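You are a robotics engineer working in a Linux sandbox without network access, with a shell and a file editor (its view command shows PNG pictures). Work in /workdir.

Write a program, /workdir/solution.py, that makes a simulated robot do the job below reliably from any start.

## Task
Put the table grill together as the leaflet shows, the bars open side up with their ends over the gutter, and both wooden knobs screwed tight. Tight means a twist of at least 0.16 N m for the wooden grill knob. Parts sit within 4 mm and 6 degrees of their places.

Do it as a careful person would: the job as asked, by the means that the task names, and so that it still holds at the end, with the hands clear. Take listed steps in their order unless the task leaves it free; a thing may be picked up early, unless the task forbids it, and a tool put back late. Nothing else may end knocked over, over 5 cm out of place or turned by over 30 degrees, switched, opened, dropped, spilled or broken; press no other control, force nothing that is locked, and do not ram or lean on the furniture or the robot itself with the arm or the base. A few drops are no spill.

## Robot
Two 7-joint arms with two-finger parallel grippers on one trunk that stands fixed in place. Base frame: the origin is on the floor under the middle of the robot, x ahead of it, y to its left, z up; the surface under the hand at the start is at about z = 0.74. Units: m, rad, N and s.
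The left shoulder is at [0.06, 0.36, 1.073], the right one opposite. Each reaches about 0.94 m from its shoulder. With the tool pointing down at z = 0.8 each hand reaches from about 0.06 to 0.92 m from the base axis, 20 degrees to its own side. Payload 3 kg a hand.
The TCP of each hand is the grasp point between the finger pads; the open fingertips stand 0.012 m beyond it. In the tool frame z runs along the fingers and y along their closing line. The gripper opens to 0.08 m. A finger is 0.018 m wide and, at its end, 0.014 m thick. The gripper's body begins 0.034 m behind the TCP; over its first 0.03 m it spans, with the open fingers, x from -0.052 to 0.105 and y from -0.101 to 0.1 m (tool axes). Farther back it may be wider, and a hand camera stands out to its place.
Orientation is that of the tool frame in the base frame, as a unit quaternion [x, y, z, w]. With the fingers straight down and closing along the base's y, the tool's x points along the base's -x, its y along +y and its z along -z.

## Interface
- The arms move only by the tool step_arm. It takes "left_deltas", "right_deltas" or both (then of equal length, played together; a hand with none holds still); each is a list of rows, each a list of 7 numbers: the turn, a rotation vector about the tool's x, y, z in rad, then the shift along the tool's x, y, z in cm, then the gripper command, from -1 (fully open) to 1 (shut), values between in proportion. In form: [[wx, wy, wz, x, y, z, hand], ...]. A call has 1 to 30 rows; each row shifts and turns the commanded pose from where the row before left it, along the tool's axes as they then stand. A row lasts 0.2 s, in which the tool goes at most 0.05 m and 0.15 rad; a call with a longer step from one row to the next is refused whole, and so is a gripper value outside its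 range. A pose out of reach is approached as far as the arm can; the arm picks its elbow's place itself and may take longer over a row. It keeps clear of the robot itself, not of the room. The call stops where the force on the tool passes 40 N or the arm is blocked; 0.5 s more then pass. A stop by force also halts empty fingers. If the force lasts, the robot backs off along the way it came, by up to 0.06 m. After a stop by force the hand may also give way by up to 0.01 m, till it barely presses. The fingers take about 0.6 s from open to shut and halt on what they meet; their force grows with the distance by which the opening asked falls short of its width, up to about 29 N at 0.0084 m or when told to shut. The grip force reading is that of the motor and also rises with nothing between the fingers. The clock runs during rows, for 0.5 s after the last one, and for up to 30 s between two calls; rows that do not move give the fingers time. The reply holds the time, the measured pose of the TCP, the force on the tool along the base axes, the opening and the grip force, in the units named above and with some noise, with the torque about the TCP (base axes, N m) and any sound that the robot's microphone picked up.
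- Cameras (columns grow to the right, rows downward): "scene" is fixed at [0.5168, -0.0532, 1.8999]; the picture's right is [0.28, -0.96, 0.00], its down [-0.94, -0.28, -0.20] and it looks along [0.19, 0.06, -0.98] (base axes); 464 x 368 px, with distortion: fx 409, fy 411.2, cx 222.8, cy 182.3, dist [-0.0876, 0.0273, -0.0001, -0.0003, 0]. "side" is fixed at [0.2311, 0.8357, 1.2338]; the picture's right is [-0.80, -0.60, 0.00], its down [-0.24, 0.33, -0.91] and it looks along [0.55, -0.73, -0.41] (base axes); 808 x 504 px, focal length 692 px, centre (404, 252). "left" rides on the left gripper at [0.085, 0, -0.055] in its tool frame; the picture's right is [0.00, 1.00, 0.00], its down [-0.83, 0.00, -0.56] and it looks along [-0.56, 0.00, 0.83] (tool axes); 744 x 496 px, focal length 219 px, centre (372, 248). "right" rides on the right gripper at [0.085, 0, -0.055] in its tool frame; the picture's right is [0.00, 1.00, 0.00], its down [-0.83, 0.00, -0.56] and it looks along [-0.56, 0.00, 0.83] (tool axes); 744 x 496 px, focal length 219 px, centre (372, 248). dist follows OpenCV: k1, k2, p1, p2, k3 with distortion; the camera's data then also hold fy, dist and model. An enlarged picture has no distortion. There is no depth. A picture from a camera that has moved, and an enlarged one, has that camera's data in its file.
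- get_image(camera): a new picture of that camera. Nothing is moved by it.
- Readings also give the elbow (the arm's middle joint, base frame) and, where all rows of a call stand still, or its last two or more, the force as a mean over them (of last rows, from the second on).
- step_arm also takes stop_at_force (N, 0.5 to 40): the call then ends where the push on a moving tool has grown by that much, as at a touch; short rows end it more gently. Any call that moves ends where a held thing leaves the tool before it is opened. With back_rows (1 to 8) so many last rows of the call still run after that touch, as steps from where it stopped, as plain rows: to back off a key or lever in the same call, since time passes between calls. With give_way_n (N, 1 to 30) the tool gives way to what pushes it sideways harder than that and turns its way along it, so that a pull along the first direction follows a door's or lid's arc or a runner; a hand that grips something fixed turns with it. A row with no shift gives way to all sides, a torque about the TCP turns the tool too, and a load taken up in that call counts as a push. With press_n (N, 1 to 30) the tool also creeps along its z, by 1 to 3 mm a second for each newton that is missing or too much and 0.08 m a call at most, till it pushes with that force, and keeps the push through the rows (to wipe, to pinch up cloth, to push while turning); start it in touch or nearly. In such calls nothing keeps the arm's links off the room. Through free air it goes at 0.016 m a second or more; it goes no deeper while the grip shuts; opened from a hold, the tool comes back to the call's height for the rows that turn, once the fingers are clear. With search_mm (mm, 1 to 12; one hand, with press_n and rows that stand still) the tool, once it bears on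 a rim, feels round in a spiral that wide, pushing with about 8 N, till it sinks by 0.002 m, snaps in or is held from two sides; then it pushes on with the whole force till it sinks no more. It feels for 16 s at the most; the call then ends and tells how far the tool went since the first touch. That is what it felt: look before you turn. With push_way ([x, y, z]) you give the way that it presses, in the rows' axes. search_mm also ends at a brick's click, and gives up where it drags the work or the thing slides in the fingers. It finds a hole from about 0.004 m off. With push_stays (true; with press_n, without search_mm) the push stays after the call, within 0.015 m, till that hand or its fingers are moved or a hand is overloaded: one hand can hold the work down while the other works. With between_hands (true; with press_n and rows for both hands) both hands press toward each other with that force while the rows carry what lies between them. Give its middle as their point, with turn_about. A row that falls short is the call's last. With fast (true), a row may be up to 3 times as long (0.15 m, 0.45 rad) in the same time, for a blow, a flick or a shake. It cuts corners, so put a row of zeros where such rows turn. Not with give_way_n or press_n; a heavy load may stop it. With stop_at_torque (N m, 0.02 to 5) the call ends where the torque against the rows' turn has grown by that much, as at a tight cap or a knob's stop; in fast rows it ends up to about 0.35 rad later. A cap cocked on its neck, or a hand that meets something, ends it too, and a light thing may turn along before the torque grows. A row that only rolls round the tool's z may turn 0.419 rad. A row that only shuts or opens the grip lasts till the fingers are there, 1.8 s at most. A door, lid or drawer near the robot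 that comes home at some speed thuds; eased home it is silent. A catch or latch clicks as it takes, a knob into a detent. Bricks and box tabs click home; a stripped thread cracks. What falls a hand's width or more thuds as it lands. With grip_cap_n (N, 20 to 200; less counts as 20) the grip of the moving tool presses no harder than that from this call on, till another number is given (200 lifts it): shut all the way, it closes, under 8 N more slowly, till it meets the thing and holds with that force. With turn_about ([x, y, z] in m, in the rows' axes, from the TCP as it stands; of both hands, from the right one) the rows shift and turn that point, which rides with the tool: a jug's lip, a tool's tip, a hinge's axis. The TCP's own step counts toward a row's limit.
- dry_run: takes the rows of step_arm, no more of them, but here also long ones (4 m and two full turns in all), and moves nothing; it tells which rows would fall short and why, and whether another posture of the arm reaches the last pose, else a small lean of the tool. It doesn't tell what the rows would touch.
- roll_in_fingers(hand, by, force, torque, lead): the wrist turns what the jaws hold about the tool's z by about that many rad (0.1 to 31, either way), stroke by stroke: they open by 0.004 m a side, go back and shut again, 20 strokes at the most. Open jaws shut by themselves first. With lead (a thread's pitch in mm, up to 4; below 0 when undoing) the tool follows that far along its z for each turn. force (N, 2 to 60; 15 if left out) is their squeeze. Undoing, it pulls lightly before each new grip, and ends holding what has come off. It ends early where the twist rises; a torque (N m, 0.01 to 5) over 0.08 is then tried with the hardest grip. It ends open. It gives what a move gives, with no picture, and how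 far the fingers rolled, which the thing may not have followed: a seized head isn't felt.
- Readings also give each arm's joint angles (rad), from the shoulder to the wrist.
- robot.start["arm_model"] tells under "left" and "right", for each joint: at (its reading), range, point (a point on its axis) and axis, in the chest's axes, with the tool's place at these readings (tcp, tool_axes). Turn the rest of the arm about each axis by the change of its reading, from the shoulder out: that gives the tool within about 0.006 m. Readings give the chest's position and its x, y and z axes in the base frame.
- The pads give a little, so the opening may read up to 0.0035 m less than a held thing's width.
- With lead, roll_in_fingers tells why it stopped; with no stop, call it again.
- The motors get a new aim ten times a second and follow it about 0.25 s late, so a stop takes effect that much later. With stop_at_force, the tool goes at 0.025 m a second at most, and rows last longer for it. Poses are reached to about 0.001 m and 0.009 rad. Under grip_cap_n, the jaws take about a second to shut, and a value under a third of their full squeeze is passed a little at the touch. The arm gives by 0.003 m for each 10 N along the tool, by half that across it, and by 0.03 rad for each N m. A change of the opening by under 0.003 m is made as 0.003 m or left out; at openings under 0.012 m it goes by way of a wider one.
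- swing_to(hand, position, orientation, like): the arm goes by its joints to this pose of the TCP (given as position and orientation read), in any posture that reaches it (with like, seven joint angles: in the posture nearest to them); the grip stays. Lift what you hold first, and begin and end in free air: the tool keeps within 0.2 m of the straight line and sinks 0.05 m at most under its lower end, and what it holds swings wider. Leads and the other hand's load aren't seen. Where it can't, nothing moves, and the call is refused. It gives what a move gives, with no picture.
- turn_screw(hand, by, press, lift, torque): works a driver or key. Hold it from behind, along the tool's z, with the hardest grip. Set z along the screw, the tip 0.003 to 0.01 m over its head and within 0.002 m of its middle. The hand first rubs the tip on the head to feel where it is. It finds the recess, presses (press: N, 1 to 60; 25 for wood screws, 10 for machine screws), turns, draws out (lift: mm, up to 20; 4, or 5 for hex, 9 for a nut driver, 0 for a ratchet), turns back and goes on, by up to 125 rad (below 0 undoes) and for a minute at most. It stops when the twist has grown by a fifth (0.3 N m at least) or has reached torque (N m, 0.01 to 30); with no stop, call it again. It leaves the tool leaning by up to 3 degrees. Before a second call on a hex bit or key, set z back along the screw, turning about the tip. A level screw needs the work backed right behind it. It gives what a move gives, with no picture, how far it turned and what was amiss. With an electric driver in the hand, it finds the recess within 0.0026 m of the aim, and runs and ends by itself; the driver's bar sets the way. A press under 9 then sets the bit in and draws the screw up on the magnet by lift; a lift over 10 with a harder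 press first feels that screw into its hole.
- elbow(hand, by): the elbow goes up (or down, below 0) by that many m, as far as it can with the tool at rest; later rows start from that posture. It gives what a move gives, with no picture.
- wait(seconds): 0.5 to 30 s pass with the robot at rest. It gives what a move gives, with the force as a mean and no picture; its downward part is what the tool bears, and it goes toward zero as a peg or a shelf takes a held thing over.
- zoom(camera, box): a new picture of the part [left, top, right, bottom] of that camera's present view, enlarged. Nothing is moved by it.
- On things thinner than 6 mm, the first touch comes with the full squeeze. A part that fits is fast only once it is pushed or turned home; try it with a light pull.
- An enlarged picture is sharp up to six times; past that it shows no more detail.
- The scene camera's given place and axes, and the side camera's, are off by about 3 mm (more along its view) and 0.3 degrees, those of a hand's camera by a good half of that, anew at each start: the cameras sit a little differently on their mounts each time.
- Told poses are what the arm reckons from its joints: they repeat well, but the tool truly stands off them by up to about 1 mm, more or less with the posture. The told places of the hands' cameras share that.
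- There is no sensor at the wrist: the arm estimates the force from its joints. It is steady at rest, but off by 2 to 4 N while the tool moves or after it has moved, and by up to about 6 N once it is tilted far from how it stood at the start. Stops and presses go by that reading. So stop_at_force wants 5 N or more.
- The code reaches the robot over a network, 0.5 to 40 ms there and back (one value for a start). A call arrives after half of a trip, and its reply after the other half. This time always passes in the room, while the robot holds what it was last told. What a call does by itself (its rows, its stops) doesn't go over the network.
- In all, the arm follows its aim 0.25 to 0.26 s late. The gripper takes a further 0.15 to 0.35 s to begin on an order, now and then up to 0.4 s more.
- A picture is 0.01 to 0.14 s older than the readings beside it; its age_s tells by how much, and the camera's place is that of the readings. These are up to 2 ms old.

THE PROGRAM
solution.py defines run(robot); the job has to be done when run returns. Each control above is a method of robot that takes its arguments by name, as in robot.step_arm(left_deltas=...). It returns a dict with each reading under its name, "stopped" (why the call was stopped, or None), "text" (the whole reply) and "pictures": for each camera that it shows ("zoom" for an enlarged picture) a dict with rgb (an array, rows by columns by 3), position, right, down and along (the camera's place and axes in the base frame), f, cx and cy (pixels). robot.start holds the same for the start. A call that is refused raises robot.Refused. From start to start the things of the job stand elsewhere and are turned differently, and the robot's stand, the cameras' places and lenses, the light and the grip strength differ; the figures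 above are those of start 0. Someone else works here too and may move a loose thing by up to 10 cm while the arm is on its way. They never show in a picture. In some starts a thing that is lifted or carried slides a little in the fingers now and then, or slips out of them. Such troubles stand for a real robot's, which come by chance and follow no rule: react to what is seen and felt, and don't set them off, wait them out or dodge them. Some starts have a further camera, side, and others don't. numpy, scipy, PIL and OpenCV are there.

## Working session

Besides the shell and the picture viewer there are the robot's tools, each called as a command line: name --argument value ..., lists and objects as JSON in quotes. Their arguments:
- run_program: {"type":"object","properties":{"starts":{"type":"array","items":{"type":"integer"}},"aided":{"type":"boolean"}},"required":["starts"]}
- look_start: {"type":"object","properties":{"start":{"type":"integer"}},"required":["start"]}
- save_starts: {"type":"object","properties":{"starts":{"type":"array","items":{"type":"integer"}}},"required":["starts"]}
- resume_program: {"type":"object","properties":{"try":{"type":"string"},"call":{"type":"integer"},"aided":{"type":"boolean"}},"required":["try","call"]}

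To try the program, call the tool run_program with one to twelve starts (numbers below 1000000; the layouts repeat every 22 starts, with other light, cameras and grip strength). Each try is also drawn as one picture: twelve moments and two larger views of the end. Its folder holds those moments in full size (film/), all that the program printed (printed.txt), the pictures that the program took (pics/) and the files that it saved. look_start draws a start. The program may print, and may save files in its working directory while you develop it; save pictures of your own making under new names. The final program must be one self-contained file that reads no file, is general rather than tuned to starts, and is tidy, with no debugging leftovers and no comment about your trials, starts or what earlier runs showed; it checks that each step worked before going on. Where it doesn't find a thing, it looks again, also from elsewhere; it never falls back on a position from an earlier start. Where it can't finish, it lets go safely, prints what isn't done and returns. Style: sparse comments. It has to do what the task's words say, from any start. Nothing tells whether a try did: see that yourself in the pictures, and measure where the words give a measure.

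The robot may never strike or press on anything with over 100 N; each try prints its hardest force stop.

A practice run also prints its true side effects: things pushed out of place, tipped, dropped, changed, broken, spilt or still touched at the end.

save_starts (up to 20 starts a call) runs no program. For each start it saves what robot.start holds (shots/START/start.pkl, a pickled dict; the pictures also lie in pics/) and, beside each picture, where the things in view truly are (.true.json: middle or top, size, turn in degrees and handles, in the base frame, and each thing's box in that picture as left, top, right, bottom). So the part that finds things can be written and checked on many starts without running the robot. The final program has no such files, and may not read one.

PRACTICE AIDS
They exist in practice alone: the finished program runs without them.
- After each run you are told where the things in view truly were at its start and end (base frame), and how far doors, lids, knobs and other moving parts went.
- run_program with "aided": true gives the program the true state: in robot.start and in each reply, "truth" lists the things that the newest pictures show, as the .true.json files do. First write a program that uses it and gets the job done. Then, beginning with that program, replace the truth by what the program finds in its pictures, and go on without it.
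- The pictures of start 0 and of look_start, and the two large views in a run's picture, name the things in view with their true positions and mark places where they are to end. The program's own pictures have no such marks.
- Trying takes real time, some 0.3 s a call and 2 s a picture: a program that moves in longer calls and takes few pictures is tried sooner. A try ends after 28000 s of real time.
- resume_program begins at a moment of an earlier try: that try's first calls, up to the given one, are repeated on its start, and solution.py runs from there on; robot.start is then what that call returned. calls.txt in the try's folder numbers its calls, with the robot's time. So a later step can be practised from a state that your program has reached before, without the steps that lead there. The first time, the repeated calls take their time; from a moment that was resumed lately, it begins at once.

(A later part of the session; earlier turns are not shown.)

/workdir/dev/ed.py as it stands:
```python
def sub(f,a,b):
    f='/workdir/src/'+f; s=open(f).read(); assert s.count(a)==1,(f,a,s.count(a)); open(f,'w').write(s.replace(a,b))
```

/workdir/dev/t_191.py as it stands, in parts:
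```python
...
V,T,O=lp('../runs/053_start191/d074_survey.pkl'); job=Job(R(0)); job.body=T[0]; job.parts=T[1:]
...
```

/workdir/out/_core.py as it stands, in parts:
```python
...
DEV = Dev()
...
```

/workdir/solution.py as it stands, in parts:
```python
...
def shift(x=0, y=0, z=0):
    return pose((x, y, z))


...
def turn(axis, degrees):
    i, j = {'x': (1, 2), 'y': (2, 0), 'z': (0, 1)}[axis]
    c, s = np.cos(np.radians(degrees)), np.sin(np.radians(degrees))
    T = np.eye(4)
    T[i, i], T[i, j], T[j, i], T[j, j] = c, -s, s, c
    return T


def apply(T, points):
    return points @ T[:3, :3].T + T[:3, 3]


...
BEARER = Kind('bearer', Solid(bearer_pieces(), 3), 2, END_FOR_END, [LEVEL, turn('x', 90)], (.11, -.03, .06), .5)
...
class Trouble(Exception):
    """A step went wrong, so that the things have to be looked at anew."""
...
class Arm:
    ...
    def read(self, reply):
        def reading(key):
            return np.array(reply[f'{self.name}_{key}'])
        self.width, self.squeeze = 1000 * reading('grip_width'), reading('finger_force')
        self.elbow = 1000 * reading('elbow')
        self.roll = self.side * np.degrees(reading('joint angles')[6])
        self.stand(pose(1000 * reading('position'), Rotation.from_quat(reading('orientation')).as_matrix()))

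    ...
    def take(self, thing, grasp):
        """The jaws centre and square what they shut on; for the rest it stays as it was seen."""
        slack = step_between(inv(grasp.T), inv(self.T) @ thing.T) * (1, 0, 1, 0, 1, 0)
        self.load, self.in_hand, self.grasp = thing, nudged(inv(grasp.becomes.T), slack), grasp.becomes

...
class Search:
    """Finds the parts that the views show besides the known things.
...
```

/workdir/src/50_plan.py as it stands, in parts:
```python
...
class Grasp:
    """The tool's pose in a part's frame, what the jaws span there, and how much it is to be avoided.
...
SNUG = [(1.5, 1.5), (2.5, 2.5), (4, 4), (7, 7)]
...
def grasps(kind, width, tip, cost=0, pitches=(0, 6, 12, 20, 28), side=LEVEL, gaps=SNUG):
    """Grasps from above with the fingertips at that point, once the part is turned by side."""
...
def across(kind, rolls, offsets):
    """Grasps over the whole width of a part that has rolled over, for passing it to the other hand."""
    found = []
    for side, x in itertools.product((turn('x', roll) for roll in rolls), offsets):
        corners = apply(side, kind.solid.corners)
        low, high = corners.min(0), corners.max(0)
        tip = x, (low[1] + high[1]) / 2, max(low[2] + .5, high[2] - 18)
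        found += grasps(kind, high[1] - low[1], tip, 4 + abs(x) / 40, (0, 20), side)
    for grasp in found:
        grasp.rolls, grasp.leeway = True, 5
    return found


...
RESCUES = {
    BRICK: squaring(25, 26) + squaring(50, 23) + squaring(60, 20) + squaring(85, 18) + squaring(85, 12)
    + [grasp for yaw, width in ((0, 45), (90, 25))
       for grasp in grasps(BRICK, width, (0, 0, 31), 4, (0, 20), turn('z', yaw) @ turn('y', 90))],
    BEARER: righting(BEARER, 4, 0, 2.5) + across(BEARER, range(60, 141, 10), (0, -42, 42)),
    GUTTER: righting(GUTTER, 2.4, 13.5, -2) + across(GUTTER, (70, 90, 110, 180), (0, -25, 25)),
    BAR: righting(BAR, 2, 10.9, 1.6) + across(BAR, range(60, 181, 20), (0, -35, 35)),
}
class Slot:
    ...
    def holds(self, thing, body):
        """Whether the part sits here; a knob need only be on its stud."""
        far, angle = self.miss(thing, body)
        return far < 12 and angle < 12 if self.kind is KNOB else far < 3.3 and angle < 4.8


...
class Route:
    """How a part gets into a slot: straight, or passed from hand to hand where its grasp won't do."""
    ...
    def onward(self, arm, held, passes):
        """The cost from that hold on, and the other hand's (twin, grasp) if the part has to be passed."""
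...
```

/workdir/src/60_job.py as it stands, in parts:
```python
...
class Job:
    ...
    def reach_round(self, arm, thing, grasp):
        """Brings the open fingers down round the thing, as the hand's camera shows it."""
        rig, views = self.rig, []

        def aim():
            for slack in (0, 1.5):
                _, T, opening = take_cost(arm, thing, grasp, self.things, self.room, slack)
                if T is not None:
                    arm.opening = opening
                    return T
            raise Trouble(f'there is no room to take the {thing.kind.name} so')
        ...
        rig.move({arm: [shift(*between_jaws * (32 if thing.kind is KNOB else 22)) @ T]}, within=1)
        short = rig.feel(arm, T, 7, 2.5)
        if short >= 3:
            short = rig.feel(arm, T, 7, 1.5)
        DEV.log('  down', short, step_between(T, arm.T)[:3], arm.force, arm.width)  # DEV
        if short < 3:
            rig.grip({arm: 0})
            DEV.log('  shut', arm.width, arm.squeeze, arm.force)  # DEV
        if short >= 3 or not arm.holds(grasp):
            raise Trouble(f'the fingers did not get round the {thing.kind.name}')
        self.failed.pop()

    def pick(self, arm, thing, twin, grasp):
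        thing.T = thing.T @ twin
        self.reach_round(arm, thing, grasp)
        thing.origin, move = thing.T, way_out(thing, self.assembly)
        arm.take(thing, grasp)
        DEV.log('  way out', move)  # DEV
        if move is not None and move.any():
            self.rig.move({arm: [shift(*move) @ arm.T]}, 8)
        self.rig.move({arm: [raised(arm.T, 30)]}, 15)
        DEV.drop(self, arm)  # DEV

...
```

```bash
cd /workdir; grep -n "becomes\|leeway\|\.rolls\|true_grasp" src/*.py | cut -c1-190; sed -n '/    def holds(self, grasp/,/^$/p;/    def take(self/,/^$/p;/def true_grasp/,/^$/p' src/30_robot.py
```

```text
src/30_robot.py:49:        self.rolls = np.sort(self.side * np.degrees(model['range'][6]))
src/30_robot.py:71:    def true_grasp(self):
src/30_robot.py:75:        width, leeway = grasp.becomes.width, grasp.becomes.leeway
src/30_robot.py:76:        return self.opening == 0 and max(.6, width - 4 - leeway) < self.width < width + 2.5 + leeway
src/30_robot.py:81:        self.load, self.in_hand, self.grasp = thing, nudged(inv(grasp.becomes.T), slack), grasp.becomes
src/30_robot.py:103:        return self.UPPER + self.FORE - length, twist, self.rolls.mean() + wrap(roll - self.rolls.mean())
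src/30_robot.py:108:        room = min(roll - self.rolls[0], self.rolls[1] - roll)
src/50_plan.py:9:    Shutting may turn the part, into the grasp that this one becomes or, where that is open, by an unknown roll.
src/50_plan.py:16:        self.becomes, self.rolls, self.leeway = self, False, 0
src/50_plan.py:48:            grasp.becomes = Grasp(shift(*(0, y, z) - tip) @ side @ grasp.T, width, 0, [(3, 3)])
src/50_plan.py:49:            grasp.becomes.leeway = 1.5
src/50_plan.py:63:        grasp.rolls, grasp.leeway = True, 5
src/50_plan.py:78:            grasp.becomes = Grasp(held, 2 * half_width, 0, SNUG)
src/50_plan.py:79:            grasp.becomes.rolls, grasp.becomes.leeway = True, 6
src/50_plan.py:304:                    cost += self.onward(arm, grasp.becomes, passes)[0]
src/60_job.py:209:        if arm.grasp.rolls:
src/60_job.py:383:            T = give_cost(arm, slot, self.body, arm.true_grasp, self.things, near)[1]
src/60_job.py:504:            step = route.onward(arm, arm.grasp, passes)[1] or route.onward(arm, arm.true_grasp, passes)[1]
    def true_grasp(self):
        return Grasp(inv(self.in_hand), self.grasp.width, 0, self.grasp.gaps)

    def holds(self, grasp):
        width, leeway = grasp.becomes.width, grasp.becomes.leeway
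        return self.opening == 0 and max(.6, width - 4 - leeway) < self.width < width + 2.5 + leeway

    def take(self, thing, grasp):
        """The jaws centre and square what they shut on; for the rest it stays as it was seen."""
        slack = step_between(inv(grasp.T), inv(self.T) @ thing.T) * (1, 0, 1, 0, 1, 0)
        self.load, self.in_hand, self.grasp = thing, nudged(inv(grasp.becomes.T), slack), grasp.becomes
```

```bash
cd /workdir/dev && python3 - <<'E'
from ed import sub
sub('50_plan.py','''    Shutting may turn the part, into the grasp that this one becomes or, where that is open, by an unknown roll.
''','''    Shutting may turn the part, into the grasp that this one becomes or, where that is open, by an unknown roll;
    where it can go two ways, otherwise is the second.
''')
sub('50_plan.py','''        self.becomes, self.rolls, self.leeway = self, False, 0
''','''        self.becomes, self.otherwise, self.rolls, self.leeway = self, self, False, 0
''')
sub('50_plan.py','''    for side, x in itertools.product((turn('x', roll) for roll in rolls), offsets):
        corners = apply(side, kind.solid.corners)
''','''    for roll, x in itertools.product(rolls, offsets):
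        side = turn('x', roll)
        corners = apply(side, kind.solid.corners)
''')
sub('50_plan.py','''        found += grasps(kind, high[1] - low[1], tip, 4 + abs(x) / 40, (0, 20), side)
    for grasp in found:
        grasp.rolls, grasp.leeway = True, 5
    return found
''','''        for grasp in grasps(kind, high[1] - low[1], tip, 4 + abs(x) / 40, (0, 20), side):
            grasp.rolls, grasp.leeway = True, 5
            # The jaws may stand a slanting sheet on its lower edge.
            if kind is BEARER and abs(roll - 90) >= 20:
                stood = turn('x', 180 * (roll > 90)) @ shift(0, -tip[1], kind.solid.low[2] - low[2]) @ side
                grasp.otherwise = copy.copy(grasp)
                grasp.otherwise.becomes = Grasp(stood @ grasp.T, 4, 0, SNUG)
            found.append(grasp)
    return found
''')
sub('50_plan.py','''across(BEARER, range(60, 141, 10), (0, -42, 42)),
''','''across(BEARER, range(60, 141, 10), (0, -42, 42))
    + [grasp for x in (0, -42, 42) for grasp in grasps(BEARER, 4, (x, 0, 2.5), 4, (0, 15), turn('x', 180), SNUG[2:])],
''')
sub('60_job.py','''        """Brings the open fingers down round the thing, as the hand's camera shows it."""
''','''        """Shuts the fingers round the thing, as the hand's camera shows it; gives the grasp that came of it."""
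''')
sub('60_job.py','''        if short >= 3 or not arm.holds(grasp):
            raise Trouble(f'the fingers did not get round the {thing.kind.name}')
        self.failed.pop()
''','''        grasp = grasp if arm.holds(grasp) else grasp.otherwise
        if short >= 3 or not arm.holds(grasp):
            raise Trouble(f'the fingers did not get round the {thing.kind.name}')
        self.failed.pop()
        return grasp
''')
sub('60_job.py','''        thing.T = thing.T @ twin
        self.reach_round(arm, thing, grasp)
''','''        thing.T = thing.T @ twin
        grasp = self.reach_round(arm, thing, grasp)
''')
E
sed -i 's/for roll in (121.5,.*/for roll in (121.5,65,75,105,135,170,180):/' t_191.py
cat >> t_191.py <<'E'
    if take: 
        r=Route(job,slot); h=take[3].otherwise.becomes; c,st=r.onward(take[0],h,2)
        print('     otherwise',h.width,h.T[:3,3],h.T[:3,2],h.T[:3,1],'%.1f'%c,st and (st[0]@st[1].T)[:3,3])
E
timeout 120 python3 t_191.py
python3 build.py; cat tail_resume.py >> ../solution.py; cat >> ../solution.py <<'E'

class Done(BaseException): pass
_fill = Job.fill
def _stop(self, slot):
    DEV.fills = getattr(DEV, 'fills', 0) + 1
    if DEV.fills > 3 or slot.kind is not BEARER: raise Done()
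    _fill(self, slot)
Job.fill = _stop
_init = Search.__init__
Search.__init__ = lambda self, views, known, peer, front: _init(self, views, known, peer, 512)
_run2 = run
def run(robot):
    try: _run2(robot)
    except Done: pass
E
```

```text
front 512
121.5 cost 45.5 ('right', np.float64(28.0), array([42.  ,  2.83, -1.63])) 4s
     otherwise 4 [42.  -0.   2.5] [0. 0. 1.] [ 0. -1.  0.] 11.4 [-0.   0.  14.5]
65 cost 50.7 ('right', np.float64(29.6), array([42.  ,  5.16,  1.88])) 2s
     otherwise 4 [42.  -0.  -2.5] [-0.  0. -1.] [-0. -1. -0.] inf None
75 cost 48.2 ('right', np.float64(30.2), array([42.  ,  7.81,  1.38])) 2s
     otherwise 30.238825301033962 [42.    7.81  1.38] [ 0.   -0.98 -0.17] [ 0.    0.17 -0.98] 13.9 [-42.    0.   14.5]
105 cost 46.9 ('right', np.float64(30.2), array([42.  ,  7.81, -1.38])) 3s
     otherwise 30.238825301033962 [42.    7.81 -1.38] [ 0.   -0.98  0.17] [ 0.   -0.17 -0.98] 12.7 [-5.63  0.   15.43]
135 cost 18.4 ('right', np.float64(25.6), array([-46.1 ,   4.69,  -3.93])) 4s
     otherwise 4 [-46.1   -0.    -2.29] [0.34 0.   0.94] [ 0. -1.  0.] 10.6 [-0.   0.  14.5]
170 cost 17.6 ('right', 4, array([ 42. ,   0. , -14.5])) 1s
     otherwise 4 [ 42.    0.  -14.5] [ 0. -0.  1.] [ 0. -1. -0.] 11.4 [-0.   0.  14.5]
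180 cost 16.2 ('right', 4, array([-42. ,   0. , -14.5])) 2s
     otherwise 4 [-42.    0.  -14.5] [ 0. -0.  1.] [ 0. -1. -0.] 11.0 [-0.   0.  14.5]
```

resume_program --try "052_start191" --call 311 --aided true

```text
start 191: the program ran to its end; ended at 740 s after 157 calls; force stops 0; side effects: none; picture: runs/055_start191/film.png
truly, at the start (base frame, m): table grill body middle [0.734, 0.052, 0.781], turned -90.0 degrees; grill bar middle [0.795, 0.48, 0.766], turned -90.0 degrees; grill bar middle [0.795, 0.442, 0.766], turned -90.0 degrees; grill bar middle [0.795, 0.404, 0.766], turned -90.0 degrees; grill bar middle [0.795, 0.366, 0.766], turned -90.0 degrees; grill bar middle [0.795, 0.328, 0.766], turned -90.0 degrees; grill bar middle [0.795, 0.29, 0.766], turned -90.0 degrees; notched bearer middle [0.75, -0.205, 0.766], turned 0.0 degrees; notched bearer middle [0.75, -0.242, 0.766], turned 0.0 degrees; grease gutter middle [0.75, -0.29, 0.762], turned 0.0 degrees; fire brick middle [0.678, -0.344, 0.763], turned -90.0 degrees; fire brick middle [0.678, -0.408, 0.763], turned -90.0 degrees; fire brick middle [0.822, -0.344, 0.763], turned -90.0 degrees; fire brick middle [0.822, -0.408, 0.763], turned -90.0 degrees; wooden grill knob middle [0.613, 0.439, 0.767], turned 44.0 degrees; wooden grill knob middle [0.613, 0.322, 0.767], turned -102.0 degrees
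truly, at the end (base frame, m): table grill body middle [0.624, 0.031, 0.781], turned -90.0 degrees; grill bar middle [0.795, 0.48, 0.766], turned -90.0 degrees; grill bar middle [0.795, 0.442, 0.766], turned -90.0 degrees; grill bar middle [0.795, 0.404, 0.766], turned -90.0 degrees; grill bar middle [0.795, 0.366, 0.766], turned -90.0 degrees; grill bar middle [0.795, 0.328, 0.766], turned -90.0 degrees; grill bar middle [0.795, 0.29, 0.766], turned -90.0 degrees; notched bearer middle [0.714, 0.03, 0.817], turned 90.0 degrees; notched bearer middle [0.569, 0.03, 0.811], turned -90.0 degrees; grease gutter middle [0.75, -0.29, 0.762], turned 0.0 degrees; fire brick middle [0.641, -0.064, 0.772], turned -90.0 degrees; fire brick middle [0.641, -0.002, 0.772], turned -90.0 degrees; fire brick middle [0.642, 0.126, 0.772], turned -90.0 degrees; fire brick middle [0.642, 0.062, 0.772], turned -90.0 degrees; wooden grill knob middle [0.638, 0.452, 0.766], turned 135.0 degrees; wooden grill knob middle [0.64, 0.323, 0.767], turned 168.0 degrees
Setback: stopped in row 28 (left hand): the held thing left the tool; the commanded pose is now the measured one
```

```bash
cd /workdir; cp out/final_052.py solution.py; grep -v "review\|swung" runs/055_start191/log.txt | cut -c1-220
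```

```text
[5 446s] pads left 0.66 [ 0.3  0.4 -1.5]
[8 451s] pads right 0.62 [1.8 0.7 0.4]
[8 451s] resumed 5
[29 465s] survey body [641.8  31.2 739.5] yaw -90.1 pitch 0.0 roll 0.0 m 0.00 err[ 0.3  0.2 -0.5] 0
[31 465s]   weighed gutter [ 753.4 -293.8  768.6] yaw 0.1 pitch 0.2 roll 93.5 m 0.32 err[ 3.4 -3.8  6.6] 0 0.47 -> gutter [ 750.  -290.5  758.9] yaw -0.0 pitch -0.2 roll -1.6 m 0.37 err[-0.  -0.5 -3.1] 0 0.52
[33 465s]   weighed bearer [945.4 622.8 753.2] yaw -179.9 pitch 0.1 roll -4.4 m 0.28 err[232.4 590.8 -63.8] 90 0.42 -> bearer [944.8 622.8 752.8] yaw -179.9 pitch 0.1 roll -5.0 m 0.24 err[231.8 590.8 -64.2] 90 0.38
[35 465s]   weighed bearer [ 642.3 -665.1  789.7] yaw 93.7 pitch 12.6 roll -12.9 m 0.26 err[-108.7 -445.1   28.7] 86 0.40 -> bearer [ 631.6 -655.7  790.2] yaw 93.5 pitch 14.1 roll -153.1 m 0.13 err[-119.4 -435.7   29.2] 
[37 465s]   weighed bearer [ 750.4 -223.   766.1] yaw 0.2 pitch -0.8 roll 91.9 m 0.37 err[-0.6 -3.   5.1] 1 0.41 -> bearer [ 751.7 -220.3  759.7] yaw 0.6 pitch 0.3 roll 128.1 m 0.45 err[ 0.7 -0.3 -1.3] 1 0.53
[39 465s]   weighed bearer [742.7 273.9 812.5] yaw 0.0 pitch 0.0 roll -8.9 m 0.32 err[ 29.7 241.9  -4.5] 90 0.40 -> bearer [741.3 276.4 802.9] yaw 0.0 pitch -0.3 roll 170.6 m 0.31 err[ 28.3 244.4 -14.1] 90 0.36
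[39 465s]   parts (4 2 1 6 2)
[39 465s] == fill bearer [  0. -72.  71.]
[39 465s] shove 43.68 43.68 None
[39 465s] plan 43.68 right [ 751.7 -220.3  759.7] [42.   4.  -3.3] [ 0.  -0.8  0.6]
[44 539s]   seen bearer [ 750.9 -220.   761.2] yaw -0.1 pitch -0.0 roll 120.9 m 0.56 err[-0.1 -0.   0.2] 0
[46 541s]   seen bearer [ 751. -220.  761.] yaw -0.1 pitch 0.2 roll 120.9 m 0.61 err[0. 0. 0.] 0
[48 544s]   down 1.30 [0.5 1.3 1.1] [-4.5 -2.4  2.3] 28.80
[49 546s]   shut 4.00 29.50 [-4.  -4.4  6.4]
[49 546s]   way out [ 0. -0.  0.]
[50 547s] meeting [660.  250.  966.3] ((right [ 0.  1. -0.] [-0.5  0.   0.9] (31.31 112.09 -18.92)) (left [ 0. -1. -0.] [-0.5 -0.   0.9] (161.40 -80.98 8.09)))
[51 547s]    dry right hand would fall short: row 8, 9, 10 (row 8: the arm is stretched; short by 0.033 m and 0.14 rad; another posture of the arm reaches the last pose) [15.4 57.5 -4.  70.2 -6.6 54.2 17.4]
[60 560s]   held bearer [661.  249.6 967.3] yaw 0.4 pitch -60.0 roll -90.6 m 0.60 err[0.  0.6 1.3] 60 slid [-0.7 -0.2 -1.1  0.9 -0.   0.1]
[63 566s]   in -0.15 [ 0.  -0.2 -1. ] [0.7 0.7 4.4] [ 2.3  0.5 -2.5] 4.00
[70 581s]    ! step_arm stopped in row 28 (left hand): the held thing left the tool | 
[70 581s] !!!!!!!! TROUBLE stopped in row 28 (left hand): the held thing left the tool; the commanded pose is now the measured one
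[97 606s] survey body [641.7  31.  739.8] yaw -90.1 pitch 0.0 roll -0.1 m 0.39 err[ 0.2 -0.  -0.2] 0
[99 606s]   weighed bearer [597.  121.7 897.7] yaw -36.6 pitch -30.0 roll -19.8 m 0.06 err[-18.   11.7  77.7] 55 0.12 -> bearer [595.4 125.9 904.7] yaw -34.0 pitch -26.2 roll -157.1 m 0.10 err[-19.6  15.9  84.7] 51 0.13
[101 606s]   weighed bearer [ 752.5 -219.6  762.8] yaw -0.3 pitch -0.3 roll 116.7 m 0.06 err[  38.5 -249.6  -54.2] 90 0.06 -> bearer [ 733.5 -210.4  777.7] yaw -0.1 pitch 0.1 roll 76.9 m 0.07 err[  19.5 -240.4  -39.3] 90
[103 606s]   weighed bearer [ 646.7 -662.   769.4] yaw 94.8 pitch 18.6 roll -14.1 m 0.29 err[ -67.3 -692.   -47.6] 19 0.44 -> bearer [ 637.4 -653.4  767.3] yaw 94.5 pitch 17.3 roll -155.0 m 0.15 err[ -76.6 -683.4  -49.7]
[105 606s]   weighed bearer [ 643.5 -683.1  782.1] yaw 93.1 pitch 12.3 roll -13.8 m 0.35 err[ -70.5 -713.1  -34.9] 13 0.50 -> bearer [ 637.3 -653.3  767.4] yaw 94.4 pitch 17.2 roll -155.0 m 0.15 err[ -76.7 -683.3  -49.6]
[107 606s]   weighed bearer [614.8 109.5 820.5] yaw 11.9 pitch 7.6 roll 86.2 m 0.64 err[-0.2 -0.5  0.5] 8 0.79 -> bearer [614.9 109.5 820.8] yaw 12.0 pitch 7.6 roll 88.6 m 0.54 err[-0.1 -0.5  0.8] 8 0.69
[107 606s]   parts (4 2 1 6 2)
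[107 606s] == fill bearer [  0. -72.  71.]
[107 606s] plan 17.44 left [614.9 109.5 820.8] [46.1 11.4  0. ] [-0.3 -0.9 -0. ]
[112 678s]   seen bearer [613.7 109.8 821.5] yaw 12.0 pitch 7.8 roll 89.0 m 0.67 err[-1.3 -0.2  1.5] 8
[114 680s]   seen bearer [613.9 109.7 821.4] yaw 12.0 pitch 7.7 roll 89.2 m 0.66 err[-1.1 -0.3  1.4] 8
[117 684s]   down 0.01 [0.6 0.4 0. ] [-0.4 -1.   2.4] 43.90
[118 686s]   shut 29.50 30.20 [-0.3 -0.5  2. ]
[118 686s]   way out [0. 0. 0.]
[119 688s] meeting [ 660.  -250.   879.2] ((left [ 0.3 -0.7 -0.6] [-0.9 -0.1 -0.4] (34.18 -59.81 -39.64)) (right [ 0.3  0.7 -0.6] [0.7 0.2 0.7] (231.28 83.45 -79.11)))
[126 700s]   held bearer [ 680.9 -262.6  871.8] yaw 56.0 pitch 48.0 roll 12.9 m 0.57 err[-0.1  0.4 -0.2] 48 slid [-13.9   1.5  20.2  -2.7 -27.2   0.3]
[129 707s]   in -0.10 [ 0.2  0.1 -0.2] [-0.4 -1.3  0.4] [ 1.4 -1.1  0.8] 4.00
[140 728s]    body [641.5  30.4 740.5] yaw -90.2 pitch 0.1 roll -0.0 m 0.37 err[-0.  -0.6  0.5] 0
[140 728s]   held bearer [569.4  33.3 844.5] yaw 89.6 pitch 0.4 roll -0.5 m 0.62 err[-0.6 -0.7  0.5] 1 slid [-2.3  0.1  1.   0.6 -0.4  0.2]
[144 737s]   lowered (0 0) 0.01 [ 0.3 -0.7  0. ] [-0.7 -3.  -4.9]
[147 737s]    body [641.4  30.6 740.3] yaw -90.1 pitch 0.1 roll 0.0 m 0.42 err[-0.1 -0.4  0.3] 0
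[147 737s]   held bearer [569.   30.  811.7] yaw 89.8 pitch -0.2 roll 0.3 m 0.64 err[-1.  -0.   0.7] 0 slid [-0.4 -0.   0.1 -0.1  0.1 -0. ]
[147 737s]   before -0.46
[152 740s]    body [641.4  30.3 740.6] yaw -90.2 pitch 0.1 roll 0.0 m 0.39 err[-0.1 -0.7  0.6] 0
[152 740s]   left bearer [569.   29.8 811.6] yaw 89.8 pitch -0.1 roll -1.3 m 0.66 err[-0.  -0.2  0.6] 0 miss (0.96 1.26) [ 0.9 -0.3  0.1]
```

```bash
cd /workdir/dev && python3 - <<'E'
from ed import sub
sub('50_plan.py','''            # The jaws may stand a slanting sheet on its lower edge.
            if kind is BEARER and abs(roll - 90) >= 20:
                stood = turn('x', 180 * (roll > 90)) @ shift(0, -tip[1], kind.solid.low[2] - low[2]) @ side
''','''            # The jaws may stand a slanting bearer on its teeth.
            if kind is BEARER and roll > 100:
                stood = turn('x', 180) @ shift(0, -tip[1], kind.solid.low[2] - low[2]) @ side
''')
E
python3 build.py final && cd .. && cp solution.py out/final_056.py && rm -rf out/src_056 && cp -r src out/src_056 && python3 - <<'E'
import re,sys
s=open('/workdir/solution.py').read(); L=s.split('\n')
print(len(L), max(map(len,L)), [l for l in L if re.search(r'DEV|truth|pickle|imwrite|open\(|start \d|trial',l)])
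sys.path.insert(0,'/workdir'); import solution as S
print(len(S.RESCUES[S.BEARER]), sum(g.otherwise is not g for g in S.RESCUES[S.BEARER]))
E
diff out/final_052.py solution.py
```

```text
2288 125 []
197 72
1094c1094
<     The first view is the scene camera's; peer gives enlarged views of a doubtful thing.
---
>     The first view is the scene camera's; peer gives enlarged views of a doubtful thing; the table begins at front.
1099,1100c1099,1101
<     def __init__(self, views, known, peer):
<         self.views, self.known, self.peer, self.guesses, self.weighed = views, known, peer, [], set()
---
>     def __init__(self, views, known, peer, front):
>         self.views, self.known, self.peer, self.front = views, known, peer, front
>         self.guesses, self.weighed = [], set()
1121c1122
<         """The grill is full of straight edges, so a long part there has to show some of its own."""
---
>         """The table's edge is no long part, and one among the grill's many edges has to show some of its own."""
1126a1128,1129
>         elif kind in STEEL and abs(guess.T[1, 0]) > .98 and guess.place[0] < self.front + 8:
>             guess.merit = 0
1265c1268,1269
<     Shutting may turn the part, into the grasp that this one becomes or, where that is open, by an unknown roll.
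---
>     Shutting may turn the part, into the grasp that this one becomes or, where that is open, by an unknown roll;
>     where it can go two ways, otherwise is the second.
1272c1276
<         self.becomes, self.rolls, self.leeway = self, False, 0
---
>         self.becomes, self.otherwise, self.rolls, self.leeway = self, self, False, 0
1313c1317,1318
<     for side, x in itertools.product((turn('x', roll) for roll in rolls), offsets):
---
>     for roll, x in itertools.product(rolls, offsets):
>         side = turn('x', roll)
1317,1319c1322,1329
<         found += grasps(kind, high[1] - low[1], tip, 4 + abs(x) / 40, (0, 20), side)
<     for grasp in found:
<         grasp.rolls, grasp.leeway = True, 5
---
>         for grasp in grasps(kind, high[1] - low[1], tip, 4 + abs(x) / 40, (0, 20), side):
>             grasp.rolls, grasp.leeway = True, 5
>             # The jaws may stand a slanting bearer on its teeth.
>             if kind is BEARER and roll > 100:
>                 stood = turn('x', 180) @ shift(0, -tip[1], kind.solid.low[2] - low[2]) @ side
>                 grasp.otherwise = copy.copy(grasp)
>                 grasp.otherwise.becomes = Grasp(stood @ grasp.T, 4, 0, SNUG)
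>             found.append(grasp)
1362c1372,1373
<     BEARER: righting(BEARER, 4, 0, 2.5) + across(BEARER, (70, 90, 110), (0, -42, 42)),
---
>     BEARER: righting(BEARER, 4, 0, 2.5) + across(BEARER, range(60, 141, 10), (0, -42, 42))
>     + [grasp for x in (0, -42, 42) for grasp in grasps(BEARER, 4, (x, 0, 2.5), 4, (0, 15), turn('x', 180), SNUG[2:])],
1877c1888
<         search = Search([scene] + views, known, self.peer)
---
>         search = Search([scene] + views, known, self.peer, self.room.front if self.room else TABLE_LOW[0])
1989c2000
<         """Brings the open fingers down round the thing, as the hand's camera shows it."""
---
>         """Shuts the fingers round the thing, as the hand's camera shows it; gives the grasp that came of it."""
2013a2025
>         grasp = grasp if arm.holds(grasp) else grasp.otherwise
2016a2029
>         return grasp
2020c2033
<         self.reach_round(arm, thing, grasp)
---
>         grasp = self.reach_round(arm, thing, grasp)
2221c2234,2235
<         if self.lost and not self.carrier:
---
>         # A lost part may lie in the body, where the next ones of its kind would cover it.
>         if not self.carrier and {part.kind for part in self.lost} & {part.kind for part in self.loose}:
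```

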